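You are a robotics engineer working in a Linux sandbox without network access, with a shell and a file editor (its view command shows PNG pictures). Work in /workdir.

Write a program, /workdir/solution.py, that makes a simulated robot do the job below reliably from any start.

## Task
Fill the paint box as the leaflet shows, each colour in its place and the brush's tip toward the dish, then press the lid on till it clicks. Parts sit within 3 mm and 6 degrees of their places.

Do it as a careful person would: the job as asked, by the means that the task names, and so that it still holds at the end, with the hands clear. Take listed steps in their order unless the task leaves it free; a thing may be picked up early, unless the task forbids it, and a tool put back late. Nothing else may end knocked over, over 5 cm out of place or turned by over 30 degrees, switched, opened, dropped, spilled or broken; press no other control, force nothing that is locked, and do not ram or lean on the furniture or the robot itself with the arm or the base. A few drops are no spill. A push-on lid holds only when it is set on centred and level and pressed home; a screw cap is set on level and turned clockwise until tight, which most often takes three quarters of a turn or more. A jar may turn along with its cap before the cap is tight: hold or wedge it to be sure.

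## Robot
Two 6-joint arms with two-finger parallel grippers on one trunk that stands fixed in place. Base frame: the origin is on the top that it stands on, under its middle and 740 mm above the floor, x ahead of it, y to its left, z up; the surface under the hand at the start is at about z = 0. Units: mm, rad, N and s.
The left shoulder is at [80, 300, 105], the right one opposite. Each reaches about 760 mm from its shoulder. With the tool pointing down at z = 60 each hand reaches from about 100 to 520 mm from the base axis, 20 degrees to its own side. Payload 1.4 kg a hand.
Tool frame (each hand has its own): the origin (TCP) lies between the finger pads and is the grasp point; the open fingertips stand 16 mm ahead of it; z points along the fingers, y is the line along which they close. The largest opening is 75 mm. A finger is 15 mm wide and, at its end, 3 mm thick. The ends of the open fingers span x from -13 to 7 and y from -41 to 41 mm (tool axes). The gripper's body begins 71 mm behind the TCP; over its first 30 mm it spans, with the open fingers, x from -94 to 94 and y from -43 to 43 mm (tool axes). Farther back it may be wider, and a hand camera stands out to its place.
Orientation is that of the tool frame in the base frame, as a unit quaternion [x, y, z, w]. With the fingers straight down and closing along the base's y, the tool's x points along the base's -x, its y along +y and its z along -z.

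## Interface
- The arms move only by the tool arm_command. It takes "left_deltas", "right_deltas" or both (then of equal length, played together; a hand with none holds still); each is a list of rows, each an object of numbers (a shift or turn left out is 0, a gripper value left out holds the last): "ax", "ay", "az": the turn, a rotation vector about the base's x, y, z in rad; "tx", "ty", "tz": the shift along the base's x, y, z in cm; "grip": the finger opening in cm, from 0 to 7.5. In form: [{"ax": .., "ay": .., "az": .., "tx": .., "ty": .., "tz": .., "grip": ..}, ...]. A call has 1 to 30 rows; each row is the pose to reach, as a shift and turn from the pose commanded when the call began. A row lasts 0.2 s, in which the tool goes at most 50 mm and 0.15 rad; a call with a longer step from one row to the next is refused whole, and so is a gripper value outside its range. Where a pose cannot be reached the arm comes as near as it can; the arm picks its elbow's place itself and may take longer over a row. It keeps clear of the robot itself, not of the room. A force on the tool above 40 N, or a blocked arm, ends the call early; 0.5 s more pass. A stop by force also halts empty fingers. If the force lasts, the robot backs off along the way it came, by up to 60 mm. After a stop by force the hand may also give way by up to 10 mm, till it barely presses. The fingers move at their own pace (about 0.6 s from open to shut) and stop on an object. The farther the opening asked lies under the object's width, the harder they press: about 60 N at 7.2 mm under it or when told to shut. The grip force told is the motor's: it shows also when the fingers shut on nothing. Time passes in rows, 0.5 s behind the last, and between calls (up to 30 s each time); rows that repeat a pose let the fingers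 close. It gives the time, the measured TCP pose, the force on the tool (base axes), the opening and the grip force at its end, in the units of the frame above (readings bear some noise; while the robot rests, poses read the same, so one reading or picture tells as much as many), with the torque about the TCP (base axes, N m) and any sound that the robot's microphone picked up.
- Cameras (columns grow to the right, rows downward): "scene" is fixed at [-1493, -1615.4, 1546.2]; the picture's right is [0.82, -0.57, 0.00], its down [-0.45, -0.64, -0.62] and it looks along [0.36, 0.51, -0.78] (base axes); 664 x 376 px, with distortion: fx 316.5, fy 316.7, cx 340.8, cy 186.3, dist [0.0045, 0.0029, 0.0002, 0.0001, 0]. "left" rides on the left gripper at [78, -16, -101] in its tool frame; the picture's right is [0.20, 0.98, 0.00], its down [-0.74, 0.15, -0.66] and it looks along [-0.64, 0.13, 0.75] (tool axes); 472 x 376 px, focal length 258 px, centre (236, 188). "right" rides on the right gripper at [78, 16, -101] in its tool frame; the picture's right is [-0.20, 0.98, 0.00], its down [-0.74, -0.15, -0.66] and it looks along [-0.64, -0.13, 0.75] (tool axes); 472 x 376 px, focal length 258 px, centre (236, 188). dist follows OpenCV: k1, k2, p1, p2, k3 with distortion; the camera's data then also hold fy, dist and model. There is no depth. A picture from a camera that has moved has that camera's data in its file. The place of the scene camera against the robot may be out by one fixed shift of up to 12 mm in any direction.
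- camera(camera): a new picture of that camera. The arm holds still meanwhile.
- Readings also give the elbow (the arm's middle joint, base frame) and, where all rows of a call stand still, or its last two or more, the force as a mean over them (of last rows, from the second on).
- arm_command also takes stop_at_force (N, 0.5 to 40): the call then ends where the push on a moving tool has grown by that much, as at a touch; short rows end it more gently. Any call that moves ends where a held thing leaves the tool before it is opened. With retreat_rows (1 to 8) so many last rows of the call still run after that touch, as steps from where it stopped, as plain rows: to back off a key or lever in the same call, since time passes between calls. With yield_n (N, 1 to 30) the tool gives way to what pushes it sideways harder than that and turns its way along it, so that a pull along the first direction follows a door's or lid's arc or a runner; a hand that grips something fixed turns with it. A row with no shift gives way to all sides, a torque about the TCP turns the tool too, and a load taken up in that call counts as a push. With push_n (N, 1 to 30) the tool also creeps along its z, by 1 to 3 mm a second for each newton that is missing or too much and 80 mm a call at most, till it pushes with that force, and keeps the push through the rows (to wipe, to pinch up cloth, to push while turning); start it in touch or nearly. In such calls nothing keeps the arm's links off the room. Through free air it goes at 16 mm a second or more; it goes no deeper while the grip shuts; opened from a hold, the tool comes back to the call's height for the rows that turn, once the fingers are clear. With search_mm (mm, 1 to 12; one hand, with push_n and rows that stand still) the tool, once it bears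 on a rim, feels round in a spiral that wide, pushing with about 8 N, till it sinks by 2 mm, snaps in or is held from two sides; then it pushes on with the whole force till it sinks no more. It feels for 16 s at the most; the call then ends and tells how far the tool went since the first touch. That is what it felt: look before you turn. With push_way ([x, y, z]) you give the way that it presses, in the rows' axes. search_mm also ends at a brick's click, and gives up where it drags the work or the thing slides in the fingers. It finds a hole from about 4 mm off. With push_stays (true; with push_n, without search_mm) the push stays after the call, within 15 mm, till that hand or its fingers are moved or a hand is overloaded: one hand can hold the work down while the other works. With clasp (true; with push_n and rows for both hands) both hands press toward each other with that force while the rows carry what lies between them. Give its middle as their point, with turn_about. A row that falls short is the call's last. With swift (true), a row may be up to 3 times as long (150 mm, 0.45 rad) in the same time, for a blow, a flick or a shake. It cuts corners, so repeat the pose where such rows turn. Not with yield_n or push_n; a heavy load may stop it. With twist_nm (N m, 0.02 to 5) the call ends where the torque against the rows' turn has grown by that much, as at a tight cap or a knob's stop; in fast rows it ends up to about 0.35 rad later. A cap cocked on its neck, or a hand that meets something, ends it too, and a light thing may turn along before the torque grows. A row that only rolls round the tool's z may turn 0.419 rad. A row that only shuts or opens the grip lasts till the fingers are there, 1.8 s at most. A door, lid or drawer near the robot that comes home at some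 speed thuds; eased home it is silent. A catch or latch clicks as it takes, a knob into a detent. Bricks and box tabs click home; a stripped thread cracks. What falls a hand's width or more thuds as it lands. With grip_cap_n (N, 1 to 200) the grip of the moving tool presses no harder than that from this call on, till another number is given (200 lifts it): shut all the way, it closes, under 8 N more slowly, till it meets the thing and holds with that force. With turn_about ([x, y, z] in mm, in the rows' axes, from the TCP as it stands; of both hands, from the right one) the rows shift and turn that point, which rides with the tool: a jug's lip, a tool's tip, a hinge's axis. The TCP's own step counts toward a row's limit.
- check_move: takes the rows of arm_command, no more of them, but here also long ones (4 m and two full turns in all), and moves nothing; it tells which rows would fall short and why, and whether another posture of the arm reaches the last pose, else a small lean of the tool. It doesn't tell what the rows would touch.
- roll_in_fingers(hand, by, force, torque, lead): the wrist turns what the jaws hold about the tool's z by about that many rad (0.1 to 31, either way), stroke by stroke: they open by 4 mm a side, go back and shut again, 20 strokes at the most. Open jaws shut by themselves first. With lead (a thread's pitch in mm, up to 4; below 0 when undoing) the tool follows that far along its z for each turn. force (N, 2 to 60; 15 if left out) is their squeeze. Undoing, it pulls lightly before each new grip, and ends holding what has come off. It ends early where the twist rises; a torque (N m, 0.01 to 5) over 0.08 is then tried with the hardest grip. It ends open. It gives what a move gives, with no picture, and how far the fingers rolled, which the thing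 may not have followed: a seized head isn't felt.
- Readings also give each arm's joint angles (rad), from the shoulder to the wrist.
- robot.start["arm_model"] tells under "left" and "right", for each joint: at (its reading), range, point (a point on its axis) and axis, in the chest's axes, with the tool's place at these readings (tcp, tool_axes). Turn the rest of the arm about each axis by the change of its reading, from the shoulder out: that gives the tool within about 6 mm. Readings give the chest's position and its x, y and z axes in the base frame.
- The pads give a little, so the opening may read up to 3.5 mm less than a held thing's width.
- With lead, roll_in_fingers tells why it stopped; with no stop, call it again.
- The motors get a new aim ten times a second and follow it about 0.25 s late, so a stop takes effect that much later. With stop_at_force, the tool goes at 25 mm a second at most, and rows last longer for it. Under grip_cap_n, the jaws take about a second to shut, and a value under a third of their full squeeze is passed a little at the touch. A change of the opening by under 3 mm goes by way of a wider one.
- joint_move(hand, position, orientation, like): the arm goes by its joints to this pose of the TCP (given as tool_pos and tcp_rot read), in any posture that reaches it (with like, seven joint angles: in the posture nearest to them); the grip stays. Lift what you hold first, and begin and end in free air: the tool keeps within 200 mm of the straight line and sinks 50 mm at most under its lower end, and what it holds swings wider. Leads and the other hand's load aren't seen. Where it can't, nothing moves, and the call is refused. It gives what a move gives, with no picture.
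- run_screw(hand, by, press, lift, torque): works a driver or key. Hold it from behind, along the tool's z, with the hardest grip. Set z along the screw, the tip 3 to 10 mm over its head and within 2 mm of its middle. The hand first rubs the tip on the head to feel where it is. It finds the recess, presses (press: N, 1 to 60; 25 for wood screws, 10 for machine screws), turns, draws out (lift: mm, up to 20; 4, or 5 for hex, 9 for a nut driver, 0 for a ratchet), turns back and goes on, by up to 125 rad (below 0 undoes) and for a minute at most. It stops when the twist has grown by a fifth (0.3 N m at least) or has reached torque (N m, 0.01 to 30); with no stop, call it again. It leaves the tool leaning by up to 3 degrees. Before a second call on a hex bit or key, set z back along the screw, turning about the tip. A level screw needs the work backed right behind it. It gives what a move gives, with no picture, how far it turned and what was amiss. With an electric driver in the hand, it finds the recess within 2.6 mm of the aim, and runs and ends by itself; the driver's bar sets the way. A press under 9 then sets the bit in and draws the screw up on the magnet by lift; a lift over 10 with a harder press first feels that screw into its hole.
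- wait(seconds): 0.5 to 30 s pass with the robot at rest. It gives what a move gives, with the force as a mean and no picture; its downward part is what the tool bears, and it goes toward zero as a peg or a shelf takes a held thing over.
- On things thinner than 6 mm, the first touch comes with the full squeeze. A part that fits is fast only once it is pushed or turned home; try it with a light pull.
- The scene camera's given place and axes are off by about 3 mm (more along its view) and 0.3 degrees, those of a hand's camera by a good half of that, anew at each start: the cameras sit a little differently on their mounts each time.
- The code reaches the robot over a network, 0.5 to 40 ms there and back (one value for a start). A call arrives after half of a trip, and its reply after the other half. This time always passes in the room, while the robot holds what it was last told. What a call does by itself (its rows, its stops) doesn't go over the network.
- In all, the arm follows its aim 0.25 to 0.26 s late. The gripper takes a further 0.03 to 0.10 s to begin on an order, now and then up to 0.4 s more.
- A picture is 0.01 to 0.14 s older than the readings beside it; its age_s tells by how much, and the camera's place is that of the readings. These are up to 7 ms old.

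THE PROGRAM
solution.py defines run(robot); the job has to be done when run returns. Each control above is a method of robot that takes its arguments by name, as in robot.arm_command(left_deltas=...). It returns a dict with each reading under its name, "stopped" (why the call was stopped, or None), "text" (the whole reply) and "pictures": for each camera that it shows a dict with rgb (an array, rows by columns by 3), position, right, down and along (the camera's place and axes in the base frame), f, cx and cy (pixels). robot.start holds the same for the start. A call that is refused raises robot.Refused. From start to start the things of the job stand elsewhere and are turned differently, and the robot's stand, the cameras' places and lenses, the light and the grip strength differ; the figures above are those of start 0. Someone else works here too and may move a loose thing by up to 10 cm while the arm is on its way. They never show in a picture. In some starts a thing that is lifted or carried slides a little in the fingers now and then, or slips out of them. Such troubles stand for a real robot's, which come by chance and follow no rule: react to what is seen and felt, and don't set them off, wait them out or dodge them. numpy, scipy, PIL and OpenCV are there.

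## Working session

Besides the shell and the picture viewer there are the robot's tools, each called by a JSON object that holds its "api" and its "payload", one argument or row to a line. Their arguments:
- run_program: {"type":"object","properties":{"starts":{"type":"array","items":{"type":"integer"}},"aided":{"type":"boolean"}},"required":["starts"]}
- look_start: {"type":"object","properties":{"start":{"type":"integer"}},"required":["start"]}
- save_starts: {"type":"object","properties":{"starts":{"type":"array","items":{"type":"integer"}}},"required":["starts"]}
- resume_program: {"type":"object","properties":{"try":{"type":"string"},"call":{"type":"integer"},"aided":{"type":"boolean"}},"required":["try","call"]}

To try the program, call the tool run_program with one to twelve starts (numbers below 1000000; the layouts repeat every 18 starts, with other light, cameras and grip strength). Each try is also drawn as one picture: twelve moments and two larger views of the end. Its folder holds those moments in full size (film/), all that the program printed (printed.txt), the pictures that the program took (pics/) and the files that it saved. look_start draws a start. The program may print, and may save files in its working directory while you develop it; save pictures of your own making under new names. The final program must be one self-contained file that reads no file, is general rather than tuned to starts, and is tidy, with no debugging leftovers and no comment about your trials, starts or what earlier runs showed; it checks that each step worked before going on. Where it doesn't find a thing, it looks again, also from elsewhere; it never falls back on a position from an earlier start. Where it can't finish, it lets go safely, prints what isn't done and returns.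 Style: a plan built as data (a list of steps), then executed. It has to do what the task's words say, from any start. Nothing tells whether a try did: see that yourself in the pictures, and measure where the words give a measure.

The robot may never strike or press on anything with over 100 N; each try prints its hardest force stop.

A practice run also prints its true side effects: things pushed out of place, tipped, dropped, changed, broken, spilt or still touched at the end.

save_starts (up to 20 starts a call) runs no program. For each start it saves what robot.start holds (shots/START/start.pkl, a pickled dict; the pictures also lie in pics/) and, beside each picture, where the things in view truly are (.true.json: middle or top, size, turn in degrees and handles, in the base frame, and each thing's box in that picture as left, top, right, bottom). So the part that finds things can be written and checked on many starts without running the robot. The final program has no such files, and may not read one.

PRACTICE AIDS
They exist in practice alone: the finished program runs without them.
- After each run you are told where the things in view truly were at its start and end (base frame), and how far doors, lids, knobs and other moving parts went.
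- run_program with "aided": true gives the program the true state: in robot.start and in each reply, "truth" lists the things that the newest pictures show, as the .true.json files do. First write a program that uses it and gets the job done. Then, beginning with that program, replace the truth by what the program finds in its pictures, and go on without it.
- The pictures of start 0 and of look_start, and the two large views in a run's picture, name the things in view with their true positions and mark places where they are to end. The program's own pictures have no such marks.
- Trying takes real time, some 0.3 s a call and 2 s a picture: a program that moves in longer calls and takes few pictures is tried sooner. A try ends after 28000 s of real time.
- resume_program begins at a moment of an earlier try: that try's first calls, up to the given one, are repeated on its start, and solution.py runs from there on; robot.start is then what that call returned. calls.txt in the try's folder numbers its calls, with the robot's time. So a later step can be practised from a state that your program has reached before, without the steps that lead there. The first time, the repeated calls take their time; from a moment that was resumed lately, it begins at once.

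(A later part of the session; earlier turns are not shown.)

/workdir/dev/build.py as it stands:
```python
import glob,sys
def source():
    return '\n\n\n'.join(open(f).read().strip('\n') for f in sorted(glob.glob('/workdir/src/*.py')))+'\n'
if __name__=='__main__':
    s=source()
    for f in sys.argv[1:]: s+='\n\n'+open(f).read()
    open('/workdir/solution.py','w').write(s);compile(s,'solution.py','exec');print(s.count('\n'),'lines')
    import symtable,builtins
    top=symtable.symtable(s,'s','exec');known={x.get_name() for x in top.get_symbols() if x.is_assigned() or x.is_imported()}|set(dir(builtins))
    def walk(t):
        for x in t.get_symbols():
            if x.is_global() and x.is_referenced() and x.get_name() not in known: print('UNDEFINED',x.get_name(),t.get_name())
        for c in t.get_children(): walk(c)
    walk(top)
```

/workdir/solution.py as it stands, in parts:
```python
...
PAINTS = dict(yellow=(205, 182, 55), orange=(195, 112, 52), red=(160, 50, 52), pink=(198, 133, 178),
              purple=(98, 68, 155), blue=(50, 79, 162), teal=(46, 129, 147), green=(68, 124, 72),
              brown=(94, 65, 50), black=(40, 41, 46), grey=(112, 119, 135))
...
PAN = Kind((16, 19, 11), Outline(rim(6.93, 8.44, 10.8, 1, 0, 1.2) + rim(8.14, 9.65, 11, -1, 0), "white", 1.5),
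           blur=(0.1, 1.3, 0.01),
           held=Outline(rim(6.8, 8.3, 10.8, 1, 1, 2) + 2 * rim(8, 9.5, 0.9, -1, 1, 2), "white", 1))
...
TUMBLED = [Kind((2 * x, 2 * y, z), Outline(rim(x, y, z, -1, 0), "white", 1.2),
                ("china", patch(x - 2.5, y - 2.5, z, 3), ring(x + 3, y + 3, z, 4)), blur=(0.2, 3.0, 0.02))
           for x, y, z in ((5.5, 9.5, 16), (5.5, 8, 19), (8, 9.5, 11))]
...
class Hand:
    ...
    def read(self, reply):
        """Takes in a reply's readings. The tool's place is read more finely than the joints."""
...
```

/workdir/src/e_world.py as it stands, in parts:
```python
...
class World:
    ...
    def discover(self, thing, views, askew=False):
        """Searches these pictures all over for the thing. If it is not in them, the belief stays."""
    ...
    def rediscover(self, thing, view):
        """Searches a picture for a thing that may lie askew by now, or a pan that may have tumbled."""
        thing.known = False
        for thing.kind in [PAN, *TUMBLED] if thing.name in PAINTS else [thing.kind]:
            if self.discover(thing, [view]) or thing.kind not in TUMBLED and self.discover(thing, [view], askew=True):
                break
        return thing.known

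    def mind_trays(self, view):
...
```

```bash
cd /workdir && cat src/h_job.py src/i_plan.py
```

```text
# ---------------------------------------------------------------- the skills

# Postures from which a hand camera looks down on the table, and more of them for what these do not show.
LOOKOUTS = [(turn, -0.1, 1.9, 1.25, 0.7, 1.8) for turn in (-1.3, -0.85, -0.4, 0.05, 0.5)] \
    + [(turn, -0.5, 2.1, 1.45, 0.7, 1.3) for turn in (0.0, -0.8)] \
    + [(turn, -0.1, 1.9, 1.3, 2.44, -1.5) for turn in (0.6, -0.1)]
MORE_LOOKOUTS = [(turn, -0.3, 1.95, 1.45, 1.57, roll)
                 for turn in (-1.5, -0.9, -0.3, 0.3, 0.9) for roll in (-1.9, 0, 1.9)] \
    + [(turn, 0.2, 1.5, 1.45, 1.57, 0) for turn in (-1.2, -0.6, 0, 0.6, 1.1)]
CROSSWISE = np.pi / 2, -np.pi / 2
TRIES = 25
DITHERS = 0, 0.8, -0.8, 0  # shifts of the aim along the line of sight, in which the eye is least sure


class Worker:
    def __init__(self, robot):
        belief = Belief()
        self.robot, self.world = robot, World(belief)
        self.arms = left, right = Arm(robot, belief, "left"), Arm(robot, belief, "right")
        left.other, right.other = right, left
        self.planner = Planner(self.world, self.arms)
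        self.things, self.box, self.done = self.world.things, self.world.things["box"], set()
        self.home = None  # where the box was found
        self.carriage = None  # the latest one that was begun
        self.misses = Counter()  # how often the fingers have shut past a thing
        self.allowances = defaultdict(lambda: 0 * Z)  # corrections of the aim, from where a part came to lie

    @property
    def laden(self):
        """The arm that holds something, if any."""
        return next((arm for arm in self.arms if arm.load), None)

    @property
    def clicked(self):
        return any(arm.clicked for arm in self.arms)

    # ---- getting about

    def travel(self, arm, goal, opening=None):
        """Takes the arm to a posture in free air, with the other arm out of the way."""
        if not arm.other.parked:
            arm.other.move(self.planner.way(arm.other, PARK), rest=0)
        arm.move(self.planner.way(arm, np.array(arm.reached(goal))), opening)

    def rise(self, arm):
        """Lifts the hand straight up, clear of all that lies on the table."""
        T = arm.tool.pose()
        missing = HOVER + 7 - (T @ TIP)[2, 3]
        if missing > 8:
            heights = np.linspace(0, missing, 4)[1:]
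            arm.move([arm.reached(self.planner.hover(arm, T, height)) for height in heights], pace=8)

    # ---- looking

    def snap(self, arm):
        return View(self.robot.camera(camera=arm.side)["pictures"][arm.side], arm)

    def look(self, arm):
        return self.world.take_in(self.snap(arm))

    def confirm(self, arm, thing):
        """Looks, and makes sure that the thing, or something in it, is about where it was, and so is the load."""
        view, load = self.snap(arm), arm.load
        held = load and load.T
        seen = self.world.take_in(view)
        if not any(other.within(thing) for other in seen):
            self.spot(thing, view)
            raise Setback(f"the {thing} is not where it was")
        if load and load not in seen and self.world.match(view, load):
            arm.grasp = replace(arm.grasp, exact=False)
        if load and (not arm.grasp.exact or abs(offset(held, load.T)[4]) * load.kind.size[0] > 12):
            raise Setback(f"the {load} has slid in the fingers")
        return view

    def spot(self, thing, view):
        """Searches a picture for a thing that has been moved."""
        before = thing.pose()
        if self.world.rediscover(thing, view) and thing is self.box:
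            self.home = thing.pose() @ inverse(before) @ self.home if before[:2, 3].any() else thing.pose()
        return thing.known

    def survey(self):
        for arm in self.arms:
            self.world.sight_fingers(View(self.robot.start["pictures"][arm.side], arm))
        views = []
        for arm in self.arms[::-1]:
            for lookout in LOOKOUTS:
                self.travel(arm, lookout, 0 if arm.gap > 5 else None)
                views.append(self.snap(arm))
            self.world.sight_fingers(views[-len(LOOKOUTS)])
        now = [(arm.q, arm.linkage.play) for arm in self.arms]
        self.world.calibrate(views)
        for thing in self.things.values():
            if thing.kind is not REST:
                self.world.discover(thing, views)
        for arm, joints in zip(self.arms, now):
            arm.place(*joints)
        self.home = self.box.pose()

    def search(self, thing):
        """Looks for a thing from one lookout after another, first around the place where it last was."""
        cells = grid(*(np.arange(*ends, 20) for ends in AREA.T), [10])
        chances = np.exp(-(norm(cells - thing.pose()[:3, 3]) / 90) ** 2) * thing.pose()[:2, 3].any() + 1e-3
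        lookouts = [(arm, q, arm.would_see(q, cells)) for arm in self.arms for q in np.array(LOOKOUTS + MORE_LOOKOUTS)
                    if self.planner.room_at(arm, q) > 5]
        for _ in range(min(len(lookouts), 24)):
            arm, q, sight = lookouts.pop(np.argmax([chances @ sight for _, _, sight in lookouts]))
            if arm.can_work(q):
                self.travel(arm, q, 0 if arm.gap > 5 and not arm.load else None)
                view = self.snap(arm)
                self.world.take_in(view)
                if self.spot(thing, view):
                    return
                chances *= 1 - 0.7 * sight
        raise Defeat(f"the {thing} is nowhere to be seen")

    # ---- taking and leaving

    def seize(self, thing, carriage):
        arm, grasp = carriage.arm, carriage.grasp

        def over(height):
            return arm.reached(self.planner.hover(arm, thing.pose() @ grasp.T, height))

        self.carriage = carriage
        self.travel(arm, over(HOVER), carriage.opening)
        self.world.mind_trays(self.confirm(arm, thing))
        risk, opening = self.planner.opening(arm, thing, grasp)
        if risk + self.planner.strain(arm, thing.pose() @ grasp.T, opening) > 1.3 * carriage.cost + 2:
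            raise Setback(f"there is too little room beside the {thing}")
        top = thing.kind.size[2] - HOLDS[thing.kind][1]
        arm.move([over(top + 9)], opening if abs(opening - arm.gap) > 1 else None, pace=12)
        self.confirm(arm, thing)
        if top > 6:
            arm.move([over(top + 4)], pace=6)
        arm.trim(TIP, raised(thing.pose() @ grasp.T @ TIP, top + 3), across=0.8, height=1.5)
        self.planner.fumbles.append(grasp.width)
        self.straddle(arm, thing, grasp)
        arm.grip(grasp.width - 6)
        if not grasp.width - 4.5 < arm.gap < grasp.span + 1.5:
            self.misses[thing] += arm.gap < grasp.width
            arm.grip(max(opening, arm.gap + 5))
            thing.loosen(thing.play(1.5))
            raise Setback(f"the {thing} is not between the fingers")
        self.planner.fumbles.clear()
        for other in self.arms:
            other.clicked = False
        self.take_over(arm, thing, grasp)

    def straddle(self, arm, thing, grasp):
        """Lowers the open fingers to both sides of the thing. If one lands on something, narrower ones may pass it."""
        deeper = 1.2 * min(self.misses[thing], 2)
        for _ in range(2):
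            goal = thing.pose() @ grasp.T @ TIP
            arm.trim(TIP, raised(goal, -deeper), across=0.8, height=0.7)
            if arm.bearing > TOUCH:
                arm.grip(grasp.span + 2)
                arm.trim(TIP, raised(goal, -deeper), across=0.8, height=0.7)
            self.look(arm)
            miss = (arm.tool.pose() @ TIP - thing.pose() @ grasp.T @ TIP)[:3, 3]
            if max(miss[2], norm(miss[:2]) / 2) < 1.8 + 0.3 * len(self.planner.failures):
                return
        raise Setback(f"the fingers do not get down beside the {thing}")

    @staticmethod
    def take_over(arm, thing, grasp):
        """The shut fingers centre the thing and turn its sides flat to them."""
        thing.attach(arm.tool)
        squared = np.array([0, 1, 0, 1, 0, 1] if abs(grasp.T[1, 1]) > 0.7 else [1, 0, 0, 0, 1, 1])
        thing.T = nudged(inverse(grasp.T), offset(inverse(grasp.T), thing.T) * (1 - squared))
        thing.loosen((0.3, 0.3, 0.2, 0.01, 0.01, 0.01), keep=1 - squared)
        arm.load, arm.grasp = thing, grasp

    def release(self, arm):
        """Opens the fingers, eased off first so that they drag nothing along."""
        thing = arm.load
        arm.lower(-0.7)
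        thing.attach(None)
        arm.grip(max(arm.gap, arm.grasp.width) + HOLDS[thing.kind][2])
        arm.load = arm.grasp = None
        self.rise(arm)

    def leave(self, arm):
        """Lets go of a load that stands on the table."""
        thing = arm.load
        self.release(arm)
        self.world.lay(thing, *thing.T[:2, 3], yaw_of(thing.T), askew=False)
        self.confirm(arm, thing)

    def set_down(self, arm, spot):
        self.travel(arm, self.planner.hover(arm, spot @ arm.grasp.T))
        self.look(arm)
        arm.glide(raised(spot @ arm.grasp.T, 3), pace=10)
        arm.lower(5)

    def set_aside(self, arm, targets):
        """Leaves the load on the bare table, where it is easy to bring to one of the targets from."""
        self.set_down(arm, self.planner.relay(arm.load, Carriage(arm, arm.grasp, 0, [], 0), targets))
        self.leave(arm)

    def tip_over(self, arm, spot):
        """Leaves a tumbled pan on its next side."""
        pan = arm.load
        self.set_down(arm, spot)
        self.release(arm)
        if not self.spot(pan, self.snap(arm)) or pan.kind in TUMBLED:
            raise Setback(f"the {pan} is not seen upright yet")

    def make_reachable(self, step):
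        """Slides the box a little if the part's place in it is hard to reach."""
        carriage = self.planner.slide(self.box, self.home, self.things[step.part], step.seats(self.things))
        if carriage:
            self.seize(self.box, carriage)
            try:
                carriage.arm.glide(raised(carriage.stops[1] @ inverse(self.box.T), 1), pace=4)
            finally:
                self.leave(carriage.arm)

    def recover(self):
        """After a setback: notes what has left the fingers, and lifts the hands."""
        for arm in self.arms:
            arm.play([arm.idle()] * 3)
            if arm.load and arm.gap < arm.grasp.width - 4.5:
                print(f"The {arm.load} has slipped out of the fingers.")
                arm.load.attach(None)
                arm.load.known, arm.load, arm.grasp = False, None, None
            with suppress(Setback):
                self.rise(arm)

    # ---- fitting a part

    def lift_of(self, step):
        """How far the part's highest corner stands over its seat, or infinity if the part is elsewhere."""
        part = self.things[step.part]
        corners = ring(*np.divide(part.kind.size[:2], 2), 0, np.inf)
        for seat in step.seats(self.things):
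            shifts = carry(inverse(seat) @ part.pose(), corners) - corners
            if part.known and norm(shifts[:, :2]).max() < 2.5:
                return shifts[:, 2].max()
        return np.inf

    def line_up(self, arm, rim):
        """Brings the load to just over the pose rim(), by eye."""
        part, turn = arm.load, 0.3 / arm.load.kind.size[0]
        for slack in (1, 1, 1.5, 2, 2):
            arm.trim(part.T, rim(), above=3.4, across=0.22, height=0.8, turn=turn)
            self.look(arm)
            change, steps = arm.aim(part.T, rim())
            miss = steps[:, 3:] @ change[3:] / slack
            if norm(miss[:2]) < 0.35 and abs(miss[5]) < 1.5 * turn:
                break

    def approach(self, arm, over):
        """Brings the load close over its place, which over(height) gives, and sights the box on the way."""
        def posture(height, aside=0):
            return self.planner.hover(arm, over(0) @ inverse(arm.load.T) @ pose(Y * aside * arm.sign), height)

        def room(aside):
            return -np.inf if posture(28, aside) is None else min(self.planner.room_at(arm, posture(28, aside)), 10)

        covering = arm.load.kind is LID  # it hides what is under it, so the box is sighted from beside
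        aside = max((55, -70, 40, -55), key=room) if covering else 0
        self.travel(arm, posture(HOVER, aside))
        self.confirm(arm, self.box)
        arm.move([arm.reached(posture(28 if covering else 20, aside))], pace=15)
        self.confirm(arm, self.box)
        if covering:
            arm.move([arm.reached(posture(28))], pace=10)
        arm.glide(arm.poised(over(0) @ inverse(arm.load.T), 14), pace=5)
        arm.trim(arm.load.T, over(13), across=0.7, turn=0.02)

    def insert(self, arm, step, target):
        """Lowers the load into its place. A small part that lands on the rim is lifted and aimed anew."""
        part, holder = arm.load, self.things[step.holder]
        target = min(step.seats(self.things), key=lambda seat: norm(offset(seat, target)[3:]))
        seat, heights = inverse(holder.pose()) @ target, []

        def over(height):
            return holder.pose() @ pose(Z * height + self.allowances[step]) @ seat

        def height():
            return (inverse(over(0)) @ part.pose())[2, 3]

        self.approach(arm, over)
        for dither in DITHERS if part.kind in SMALL else DITHERS[:1]:
            if heights:
                arm.lower(height() - step.depth - 2)
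            shift = pose(dither * arm.tool.pose()[:3, 0] * (1, 1, 0))
            self.line_up(arm, lambda: shift @ over(step.depth - 1.2))
            arm.lower(height() + 1.5)
            arm.tool.loosen((0.2, 0.2, 0.1, 0.001, 0.001, 0.002))
            self.box.loosen((0.4, 0.4, 0, 0, 0, 0.003))
            part.loosen((0.1, 0.1, 0.1, 0.005, 0.01, 0.005))
            self.look(arm)
            heights.append(height())
            if self.clicked or heights[-1] < max(1.1 + 0.45 * len(heights), min(max(heights), step.depth) - 2):
                return
        if heights[-1] > step.depth + step.proud / 2:
            arm.grasp = replace(arm.grasp, exact=part.kind is LID)
            raise Setback(f"the {part} does not go into its place")

    def inspect(self, arm, step):
        """Looks at a part from where the hand is and from the sides. If it lies in its seat, it is the holder's."""
        part, holder = self.things[step.part], self.things[step.holder]
        part.assume(holder, flat(*step.seat), part.play(1.5))
        seen = part in self.look(arm)
        for side in self.planner.above(arm, part.pose(), CROSSWISE, 60):
            self.travel(arm, side)
            seen = part in self.look(arm)
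            if seen and self.lift_of(step) < step.proud:
                break
        if not (self.clicked or seen and self.lift_of(step) < step.proud):
            downhill = part.T[:3, 2] * part.kind.size + step.seat - part.T[:3, 3]
            self.allowances[step] = self.allowances[step] / 2 + 0.6 * unit(downhill * (1, 1, 0))
            part.attach(None)
            part.known = seen
            raise Setback(f"the {part} does not lie flat in its place")
        part.assume(holder, flat(*part.T[:2, 3], step.seat[2], yaw_of(part.T)), part.play(0.3))

    def over_box(self, T, yaws, height):
        """Takes a hand, shut, to that height over a pose on the box."""
        for arm in sorted(self.arms, key=lambda arm: abs(norm(T[:2, 3] - arm.chain.points[0, :2]) - 260)):
            for posture in self.planner.above(arm, T, yaws, height):
                self.travel(arm, posture, 0)
                self.confirm(arm, self.box)
                return arm
        raise Setback("no arm reaches over the box")

    def uncover(self):
        """Takes the lid away from the box, if it is there."""
        lid = self.things["lid"]
        if lid.known and lid.pose()[2, 3] > 5 and not self.laden:
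            if carriage := self.planner.cheapest(self.planner.pickups(lid, 30.0)):
                self.seize(lid, carriage)
                self.rise(carriage.arm)
        if self.laden:
            self.set_aside(self.laden, [])

    def bring(self, step):
        """Gets the part into a hand that can set it into its place, or tip it over. Gives the arm and that pose."""
        part = self.things[step.part]

        def targets():
            return self.planner.tippings(part) if part.kind in TUMBLED else step.seats(self.things)

        for _ in range(4):
            if arm := self.laden:
                hold = Carriage(arm, arm.grasp, 0, [], DETOUR * self.planner.wariness(arm, arm.grasp))
                endings = self.planner.onward(part, [hold], targets())
                if arm.load is part and arm.grasp.exact and (carriage := self.planner.cheapest(endings, 2 * DETOUR)):
                    return arm, carriage.stops[0]
            else:
                self.carriage = None
                if part.kind not in TUMBLED:
                    self.make_reachable(step)
                if not (carriage := self.planner.fetch(part, targets())):
                    part.known = False
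                    raise Setback(f"the {part} or its place is out of reach")
                arm = carriage.arm
                self.seize(part, carriage)
                self.rise(arm)
                if len(carriage.stops) > 1:
                    return arm, carriage.stops[1]
            self.set_aside(arm, targets())
        raise Setback(f"no hand gets a good hold of the {part}")

    # ---- the plan's skills: each is one try, which ends in a Setback unless its result is seen or heard

    def put_in(self, step):
        part, rail = self.things[step.part], self.things["rail"]
        if part.kind in TUMBLED:
            self.tip_over(*self.bring(step))
        if not self.laden and self.lift_of(step) < 1.5:
            arm = self.over_box(part.pose(), (0, np.pi), HOVER)
        else:
            arm, target = self.bring(step)
            self.insert(arm, step, target)
            self.release(arm)
            self.box.loosen((2, 2, 0, 0, 0, 0.02))
            rail.loosen(rail.play(0.2))
        self.inspect(arm, step)

    def review(self, step):
        """Takes a close look at the box. What was put in but is no longer in place is to be done again."""
        self.uncover()
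        arm = self.over_box(self.things[step.part].pose(), CROSSWISE, 80)
        seen = self.look(arm)
        for earlier in [earlier for earlier in PLAN if earlier in self.done and earlier.holder]:
            if not any(thing.within(self.things[earlier.part]) for thing in seen):
                self.done.remove(earlier)
                self.inspect(arm, earlier)
                self.done.add(earlier)

    def press_home(self, step):
        lid = self.things[step.part]
        arm = self.over_box(lid.pose(), np.arange(4) * np.pi / 2, HOVER + 10)
        arm.glide(raised(arm.tool.pose(), lid.pose()[2, 3] + LID.size[2] + 2 - (arm.tool.pose() @ TIP)[2, 3]), pace=6)
        arm.press(12 if self.clicked else 33)
        self.box.loosen((2, 2, 0, 0, 0, 0.02))
        self.rise(arm)
        if not self.clicked:
            raise Setback("the lid has not clicked")

    # ---- working through a plan

    def carry_out(self, plan):
        self.survey()
        setbacks = Counter()
        while step := next((step for step in plan if step not in self.done), None):
            try:
                for thing in (self.box, self.things[step.part]):
                    if not thing.known:
                        self.search(thing)
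                step.skill(self, step)
                self.done.add(step)
                self.planner.failures.clear()
                self.carriage = None
            except Setback as setback:
                self.planner.failures.append(self.carriage)
                setbacks[step] += 1
                if setbacks[step] == TRIES:
                    raise Defeat(setback) from setback
                print(f"Trying again, as {setback}.")
                if setbacks[step] % 3 == 0 and not self.clicked:
                    self.done -= set(plan[plan.index(step) - step.back:plan.index(step)])
                self.recover()

    def withdraw(self):
        """Sets down what is still held and takes the hands away."""
        self.recover()
        for arm in sorted(self.arms, key=lambda arm: not arm.load):
            with suppress(Setback):
                if arm.load:
                    self.set_aside(arm, [])
            with suppress(Setback):
                self.travel(arm, PARK)
# ---------------------------------------------------------------- the plan


@dataclass(frozen=True, eq=False)
class Step:
    skill: callable
    part: str
    holder: str = None
    seat: tuple = None  # where the part ends, in the holder's frame
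    depth: float = None  # how far it sinks into the holder
    proud: float = 2.2  # with a corner this far over its seat, it is not in
    back: int = 0  # how many steps before it are done anew when it keeps failing

    def seats(self, things):
        """The poses in which the part is in its place."""
        turns = np.arange(0, 6, things[self.part].kind.period)
        return [things[self.holder].pose() @ flat(*self.seat, turn) for turn in turns]


# As the leaflet shows them, from the far end of the rail to the end by the dish.
ORDER = "yellow", "orange", "red", "pink", "purple", "blue", "teal", "green", "brown", "black"

PLAN = [
    Step(Worker.review, "box"),
    Step(Worker.put_in, "rail", "box", (-17.55, 7.5, 6.8), 5.2),
    *(Step(Worker.put_in, paint, "rail", (x, 0, 3.0), 5.0) for paint, x in zip(ORDER, SLOTS)),
    Step(Worker.put_in, "brush", "box", (-28.6, -15.4, 6.6), 4.2, proud=4.0),
    Step(Worker.put_in, "dish", "box", (98.85, 0, 6.6), 4.2),
    Step(Worker.review, "box"),
    Step(Worker.put_in, "lid", "box", (0, 0, 7.0), 4.0, back=1),
    Step(Worker.press_home, "lid", back=2),
]


def run(robot):
    worker = Worker(robot)
    try:
        worker.carry_out(PLAN)
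    except (Defeat, Setback) as reason:
        left = [f"{step.skill.__name__.replace('_', ' ')} {step.part}" for step in PLAN if step not in worker.done]
        print(f"Stopped, as {reason}. Not done: {', '.join(left)}.")
    else:
        print("The paint box is filled and its lid has clicked shut.")
    finally:
        worker.withdraw()
```

```bash
cd /workdir && python3 - <<'E'
p='src/e_world.py'
s=open(p).read()
old='''        thing.known = False
        for thing.kind in [PAN, *TUMBLED] if thing.name in PAINTS else [thing.kind]:
            if self.discover(thing, [view]) or thing.kind not in TUMBLED and self.discover(thing, [view], askew=True):
                break
        return thing.known
'''
new='''        thing.known, kinds = False, [PAN, *TUMBLED] if thing.name in PAINTS else [thing.kind]
        for thing.kind in kinds:
            if self.discover(thing, [view]) or thing.kind not in TUMBLED and self.discover(thing, [view], askew=True):
                return True
        thing.kind = kinds[0]
        return False
'''
assert old in s
open(p,'w').write(s.replace(old,new))
E
cat src/g_planner.py; python3 dev/build.py; awk 'length>120' solution.py; wc -l solution.py; python3 -m pyflakes solution.py 2>&1 | head; timeout 500 python3 dev/dry.py 0 2 2>&1 | tail -8
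```

```text
# ---------------------------------------------------------------- choosing grasps and ways

HOVER = 45.0  # how high over a grasp the hand arrives
DETOUR = 3.0  # the cost of setting a thing down to take it anew
POST, MAST = 62.0, 32.0  # the radii of the trunk's foot and of what stands on it
GUARD = 37, 102, 71  # the half sides of the block round an arm's stand that hands and loads must keep out of

# Where the fingertips go on each kind (along it, and how high), and how far they open to let go.
HOLDS = {RAIL: (0, 4.4, 10), PAN: (0, 5.9, 10), DISH: (0, 5.9, 7), BRUSH: (-14, 0.5, 4.5), LID: (0, 7.0, 16),
         BOX: (0, 2.0, 14), **dict.fromkeys(TUMBLED, (0, 5.0, 10))}
SMALL = PAN, DISH, *TUMBLED
LEANS = (0, 7, -7, 15, -15, 25, -25, 35, -35, 45)  # degrees about the line along which the fingers close
# Degrees by which that line may be rolled out of the level, and twisted against the thing's sides.
ASKEW = list(filter(any, itertools.product((0, 12, -12), (0, 12, -12, 20, -20))))
# Shifts of a grasp away from the camera's side, with their costs. The rail is best held with its near end in view.
SHIFTS = {**dict.fromkeys(SMALL, {0: 0, 5: 1.6, -5: 1.6, 9: 3, -9: 3}), BRUSH: {0: 0},
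          **dict.fromkeys((LID, BOX), {0: 0, 35: 2.5, -35: 2.5}), RAIL: {-47: 0, 0: 3, 35: 4}}


@dataclass(eq=False)
class Grasp:
    T: np.ndarray  # the tool in the thing's frame
    width: float  # between the shut fingers
    span: float  # between the open fingers
    cost: float
    exact: bool  # good enough to set the thing into its place, or to tip it over


@dataclass
class Carriage:
    arm: Arm
    grasp: Grasp
    opening: float
    stops: list  # the poses of the thing at which it is taken and left
    cost: float


def raised(T, height):
    return pose(Z * height) @ T


@cache
def grasps(kind):
    """Grasps from above. A small thing in a tight spot can also be taken askew."""
    middle, height, _ = HOLDS[kind]
    small, shifts, found = kind in SMALL, SHIFTS[kind], []
    manners = [(shift, lean, 0, 0) for shift in shifts for lean in LEANS]
    manners += [(0, lean, roll, twist) for lean in LEANS[3:] for roll, twist in ASKEW if small]
    for (shift, lean, roll, twist), quarter in itertools.product(manners, range(0, 4, 1 if small else 2)):
        length, width = kind.size[quarter % 2], kind.size[1 - quarter % 2]
        cost = shifts[shift] + abs(lean) / 10 + (roll / 12) ** 2 + (twist / 12) ** 2
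        exact = abs(lean) <= (25 if kind is LID else 15) and not (small and shift or kind is PAN and quarter % 2)
        if kind in TUMBLED:  # to tip it over, the hand has to lean
            exact = abs(lean) >= 25 and not (shift or roll or twist or quarter % 2)
            cost -= 2.5 * exact
        lean, roll, twist = np.radians((lean, roll, twist))
        z = height + 3 * abs(lean) + width / 5 * abs(roll)
        T = flat(middle, 0, z, quarter * np.pi / 2 + twist) @ pose(X * shift, rot(X * roll) @ rot(-Y * lean) @ DOWN)
        found.append(Grasp(T @ inverse(TIP), width, width + 0.8 * length * abs(twist) + 6 * abs(roll), cost, exact))
    return found


@cache
def hand_points(sign, gap):
    """Points on the fingers, and on the rest of the left (1) or right (-1) hand, in the tool frame."""
    levels = ((14.5, -7, 3), (9, -11, 3.8), (3, -15, 4.6), (-5, -20, 5.8), (-15, -27, 7))  # z, back edge, thickness
    finger = np.vstack([grid(np.linspace(back, 7, 8), (0, thick), [z]) for z, back, thick in levels]) + Y * gap / 2
    slides = grid((-60, -25, 4), (-gap / 2 - 23, 0, gap / 2 + 23), (-50, -75))
    camera = grid((58, 93), (-32, -19, -6), (-100, -121)) * (1, sign, 1)
    return np.r_[finger, finger * (1, -1, 1)], np.r_[slides, grid((-94, -45), (-45, 0, 45), (-71, -130, -200)), camera]


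class Planner:
    def __init__(self, world, arms):
        self.world, self.arms = world, arms
        self.failures = deque(maxlen=5)  # the carriages, if any, of the latest setbacks in the present step
        self.fumbles = deque(maxlen=4)  # the widths of the grasps tried in vain since a thing was last taken

    def wariness(self, arm, grasp):
        """The cost of the failures with this grasp."""
        return sum(past.arm is arm and past.grasp is grasp for past in self.failures if past)

    def room(self, points, *ignored):
        """The least distance of these points from the things and from the trunk's foot."""
        gaps = [np.maximum(norm(points[:, :2]) - POST, points[:, 2] - 40)]
        for thing in self.world.others(*ignored):
            if thing.kind is LEAFLET:
                x, y, z = carry(inverse(thing.pose() @ SHEET), points).T
                gaps.append(np.max([abs(x) - 210, y - 305, z], 0) - 5)
            else:
                beside = abs(thing.distance(points) + 2) - 2 if thing.kind is TRAY else thing.distance(points)
                gaps.append(np.maximum(beside, points[:, 2] - thing.pose()[2, 3] - thing.kind.size[2]))
        return np.min(gaps)

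    def clearance(self, arm, T, gap, *ignored):
        """How much room the hand has among the things with the tool at T. Its body is to keep 12 mm more."""
        fingertips, body = (carry(T, points) for points in hand_points(arm.sign, round(gap)))
        return min(self.room(fingertips, *ignored), self.room(body, *ignored) - 12, body[:, 2].min() - 12)

    def elbow_room(self, arm, q, gap):
        """How much room the hand has from the robot, both truly and as the robot's own guard reckons it."""
        points = np.vstack(hand_points(arm.sign, round(gap)))
        reckoned, true = carry(arm.chain.links(q)[0], points), carry(arm.tool_at(q), points)
        return min(self.off_stands(reckoned), self.off_robot(arm, q, np.r_[reckoned, true]))

    def off_stands(self, points):
        return min(off_block(points - arm.chain.points[0] * (1, 1, 0), GUARD).min() for arm in self.arms)

    def off_robot(self, arm, q, points):
        """The least distance of these points from the trunk and the arms, with this arm in that posture."""
        return min(norm(points[:, :2]).min() - MAST,
                   *(other.distance(q if other is arm else PARK, points) for other in self.arms))

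    def load_room(self, arm, q):
        """How much room the hand's load has from the robot."""
        if not arm.load:
            return np.inf
        x, y, z = arm.load.kind.size
        points = carry(arm.tool_at(q) @ arm.load.T, np.r_[ring(x / 2, y / 2, 0, 10), ring(x / 2, y / 2, z, 20)])
        return min(self.off_stands(points) - 5, self.off_robot(arm, q, points) - 20)

    def strain(self, arm, T, gap):
        """How near the arm is to its limits at T and on the way down to it."""
        low = arm.joints_for(T, margin=0.1)
        high = None if low is None else arm.joints_for(raised(T, 12), low, 0.04)
        room = -np.inf if high is None else self.elbow_room(arm, high, gap)
        if room < -3:
            return np.inf
        spare = np.minimum(low - arm.chain.low, arm.chain.high - low).min()
        return 12 * max(0.25 - spare, 0) + 3 * max(0.8 - low[2], 0) + max(30 - room, 0) ** 2 / 70

    def hover(self, arm, T, height=HOVER):
        """The joints over the tool pose T, or None. Far out the hand has to lean for that, close in to back away."""
        tip = (T @ TIP)[:3, 3]
        out, far = unit((tip - arm.chain.points[0]) * (1, 1, 0)), norm(tip - arm.chain.points[0]) > 300
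        for shift in np.linspace(0, max(height - 9, 0), 5):
            place = tip + Z * height + unit(out + X / 2) * shift
            tools = (pose(place, rot(np.cross(out, Z) * lean) @ T[:3, :3]) @ inverse(TIP)
                     for lean in np.arange(0, 0.8, 0.05))
            q = next((q for q in map(arm.joints_for, tools) if q is not None), None)
            if q is None or far or min(self.elbow_room(arm, q, 45) - 18, self.load_room(arm, q)) > 0:
                break
        return q

    def opening(self, arm, thing, grasp):
        """The cost and width of the opening with which the fingers best pass between the thing and its neighbours."""
        def risk(room):
            return 6 * np.exp(-max(room, 0) / 1.3) + 2 * max(-room, 0)

        T, ignored = thing.pose() @ grasp.T, [thing, *self.world.beneath(thing)]
        spares = 5, 7, 9, 12, 16
        rooms = np.minimum.accumulate([self.clearance(arm, T, grasp.span + spare, *ignored) for spare in spares])
        return min((risk(spare / 2) + risk(room), grasp.span + spare) for spare, room in zip(spares, rooms))

    def pickups(self, thing, limit):
        """The ways to take hold of the thing. Two fumbles on the same sides outweigh a detour."""
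        for arm, grasp in itertools.product(self.arms, grasps(thing.kind)):
            strain = self.strain(arm, thing.pose() @ grasp.T, grasp.span + 14) if grasp.cost < limit else np.inf
            if strain < np.inf:
                risk, opening = self.opening(arm, thing, grasp)
                cost = grasp.cost + strain + risk + self.wariness(arm, grasp) * (1 + strain / 2)
                cost += 0.6 * DETOUR * self.fumbles.count(grasp.width)
                yield Carriage(arm, grasp, opening, [thing.pose()], cost)

    def onward(self, thing, carriages, targets):
        """These carriages, each continued to each of the targets that it reaches."""
        flush = [other for other in self.world.others() if other.within(thing) or other.kind in (BOX, RAIL)]
        for carriage, target in itertools.product(carriages, targets):
            T, gap = target @ carriage.grasp.T, carriage.grasp.width + 6
            strain = self.strain(carriage.arm, T, gap)
            if strain < np.inf:
                cost = carriage.cost + 1.5 * strain + max(2 - self.clearance(carriage.arm, T, gap, *flush), 0)
                yield replace(carriage, stops=carriage.stops + [target], cost=cost)

    def cheapest(self, carriages, limit=30.0):
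        """The cheapest of the carriages in which the arm keeps clear of the robot."""
        for carriage in sorted(carriages, key=lambda carriage: carriage.cost):
            arm, tools = carriage.arm, [stop @ carriage.grasp.T for stop in carriage.stops]
            if carriage.cost < limit and all(arm.can_work(self.hover(arm, T), arm.joints_for(T)) for T in tools):
                return carriage
        return None

    def endings(self, thing, targets):
        """The ways to set the thing onto one of the targets."""
        holds = [Carriage(arm, grasp, 0, [], grasp.cost + self.wariness(arm, grasp))
                 for arm in self.arms for grasp in grasps(thing.kind) if grasp.exact]
        return list(self.onward(thing, holds, targets))

    def fetch(self, thing, targets):
        """A carriage to one of the targets, a mere pickup if the thing is better taken anew elsewhere, or None."""
        for limit in (1.55, 30.0):
            pickups = list(self.pickups(thing, limit))
            if first := self.cheapest(pickups, limit):
                break
        last = self.cheapest(self.endings(thing, targets))
        if not first or not last:
            return None
        level = tilt_of(thing.pose()) < 0.1 and (thing.kind not in SMALL or thing.pose()[2, 3] < 6.5)
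        exact = [pickup for pickup in pickups if pickup.grasp.exact and level]
        return self.cheapest(self.onward(thing, exact, targets), first.cost + last.cost + DETOUR) or first

    def slide(self, box, home, thing, targets):
        """A carriage that leaves the box near its home and makes the targets in it much easier to reach, or None."""
        def effort(T):
            ending = self.cheapest(self.endings(thing, [T @ inverse(box.pose()) @ target for target in targets]))
            return ending.cost if ending else 30.0

        def free(T):
            points = carry(T, ring(*np.divide(BOX.size[:2], 2), 0, 10))
            content = [other for other in self.world.others() if other.within(box)]
            return min(self.off_stands(points), self.room(points, *content)) > 4

        now = effort(box.pose())
        if now < 2 * DETOUR:
            return None
        places = [home @ flat(far * np.cos(way), far * np.sin(way), 0, yaw)
                  for far, way, yaw in grid((18, 34), np.arange(8) * np.pi / 4, (0, 0.15, -0.15))]
        efforts = sorted(((effort(T), T) for T in filter(free, places)), key=lambda pair: pair[0])
        better = [T for cost, T in efforts[:3] if cost < now - DETOUR]
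        return self.cheapest(self.onward(box, list(self.pickups(box, 30.0)), better))

    def free_spots(self, thing, bases):
        """Poses on the bare table, the nearest to easy reach from these arm bases first."""
        spots = grid(np.arange(100, 480, 10), np.arange(-300, 560, 10), [0], np.arange(12) * np.pi / 6)
        x, y = np.array(thing.kind.size[:2]) / 2
        turned = np.array([carry(flat(0, 0, 0, yaw), patch(x, y, 0, 15)) for yaw in spots[:12, 3]])
        points = spots[:, None, :3] + np.tile(turned, (len(spots) // 12, 1, 1))
        room = np.min([other.distance(points).min(1) for other in self.world.others(thing)], 0)
        room = np.minimum(room, norm(spots[:, :2]) - 130)
        cost = np.maximum(30 - room, 0) * 4 + np.where(room < 12, np.inf, 0)
        cost += np.max([abs(norm(spots[:, :2] - base[:2]) - 280) for base in bases], 0)
        cost += norm(spots[:, :2] - thing.pose()[:2, 3]) / 8
        for _ in range(5):
            if cost.min() < np.inf:
                here = norm(spots[:, :2] - spots[cost.argmin(), :2])
                yield [flat(*spot) for spot in spots[(here == 0) & (cost < np.inf)]]
                cost[here < 50] = np.inf

    def tippings(self, pan):
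        """Poses on the bare table in which the tumbled pan stands on an edge, about to tip toward upright."""
        base = min((arm.chain.points[0] for arm in self.arms), key=lambda base: norm(base - pan.pose()[:3, 3]))
        tilt = np.radians(70 if pan.kind is FACE_DOWN else 60)
        tilted = pose(axes=rot(-Y * tilt)) @ pose(X * pan.kind.size[0] / 2)
        return [spot @ tilted for spots in self.free_spots(pan, [base]) for spot in spots]

    def relay(self, thing, held, targets):
        """A pose on the bare table to leave the held thing at, from which it can be brought to one of the targets."""
        def retake(end, spot):
            T, gap = spot @ end.grasp.T, end.grasp.width + 14
            return end.cost + self.strain(end.arm, T, gap) + max(4 - self.clearance(end.arm, T, gap, thing), 0)

        ends = sorted(self.endings(thing, targets), key=lambda end: end.cost)
        last = self.cheapest(ends) or held
        ends = [end for end in ends if end.arm is last.arm and end.cost >= last.cost][:4] or [held]
        found = []
        for spots in self.free_spots(thing, [held.arm.chain.points[0], last.arm.chain.points[0]]):
            for carriage in self.onward(thing, [held], spots):
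                carriage.cost += min(retake(end, carriage.stops[0]) for end in ends)
                found.append(replace(carriage, cost=carriage.cost + len(found) / 100))
        best = self.cheapest(found)
        if not best:
            raise Setback(f"there is no free spot for the {thing}")
        return best.stops[0]

    def above(self, arm, T, yaws, height):
        """Postures with the fingertips that high over T and the hand turned by these yaws, the easiest first."""
        tools = [flat(*T[:3, 3], yaw_of(T) + yaw) @ pose(axes=DOWN) @ inverse(TIP) for yaw in yaws]
        postures = [q for q in (self.hover(arm, tool, height) for tool in tools) if q is not None]
        postures.sort(key=lambda q: abs(q[5]) - min(self.elbow_room(arm, q, arm.gap), 25) / 10)
        return filter(arm.can_work, postures)

    def room_at(self, arm, q):
        """How much room the hand and its load have in that posture, when passing over the table."""
        T = arm.tool_at(q)
        least = min(self.clearance(arm, T, arm.gap, arm.load), (T @ TIP)[2, 3] - 28,
                    self.elbow_room(arm, q, arm.gap) - 4)
        if not arm.load:
            return least
        underside = carry(T @ arm.load.T, ring(*np.divide(arm.load.kind.size[:2], 2), 0, 25))
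        return min(least, self.room(underside, arm.load), underside[:, 2].min() - 15, self.load_room(arm, q))

    def way(self, arm, goal):
        """Postures that lead to the goal, clear of the robot and with the most room for the hand and its load."""
        def backed_off(q):
            T = arm.tool_at(q)
            out = unit((T[:3, 3] - arm.chain.points[0]) * (1, 1, 0))
            behind = arm.joints_for(pose(80 * unit(out + 2 * X) + 15 * Z) @ T, q)
            return q if behind is None else behind

        def postures(way):
            return [q for a, b in zip([arm.q] + way, way)
                    for q in np.linspace(a, b, int(abs(b - a).max() / 0.12) + 3)[1:]]

        here, there = drawn_in(arm.q), drawn_in(goal)
        ahead = [np.r_[0, here[1:]], np.r_[0, there[1:]]]
        middles = [[], [(here + there) / 2], [here, there], [here, *ahead, there]]
        ways = [[*middle, goal] for middle in middles]
        ways += [[backed_off(arm.q), *middle, backed_off(goal), goal] for middle in middles]
        enough, merits = min(self.room_at(arm, arm.q) - 1, self.room_at(arm, goal) - 1, 10), []
        for way in ways:
            room = min(self.room_at(arm, q) for q in postures(way))
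            room -= 1000 * bool(arm.hindrance(arm.commands(way)[2:]))
            if room > enough:
                return way
            merits.append(room - len(merits) / 2)
        return ways[np.argmax(merits)]
2044 lines
2044 solution.py
python3.13: No module named pyflakes
The paint box is filled and its lid has clicked shut.
2 300 calls 57 s
The paint box is filled and its lid has clicked shut.
0 301 calls 87 s
```

```bash
cd /workdir && cp solution.py dev/final_045.py && rm -rf /tmp/src_045 && cp -r src /tmp/src_045 && grep -n -i -E "truth|open\(|pickle|imwrite|\.save|debug|start [0-9]|trial" solution.py; python3 - <<'E'
import ast,re,collections
s=open('/workdir/solution.py').read()
t=ast.parse(s)
names=[n.name for n in ast.walk(t) if isinstance(n,(ast.FunctionDef,ast.ClassDef))]
for n in t.body:
    if isinstance(n,ast.Assign):
        names+= [x.id for tg in n.targets for x in ast.walk(tg) if isinstance(x,ast.Name)]
    if isinstance(n,(ast.Import,ast.ImportFrom)):
        names+= [a.asname or a.name for a in n.names]
print([n for n in set(names) if len(re.findall(r'\b'+n+r'\b',s))<2])
E
```

```text
['run', '__str__']
```

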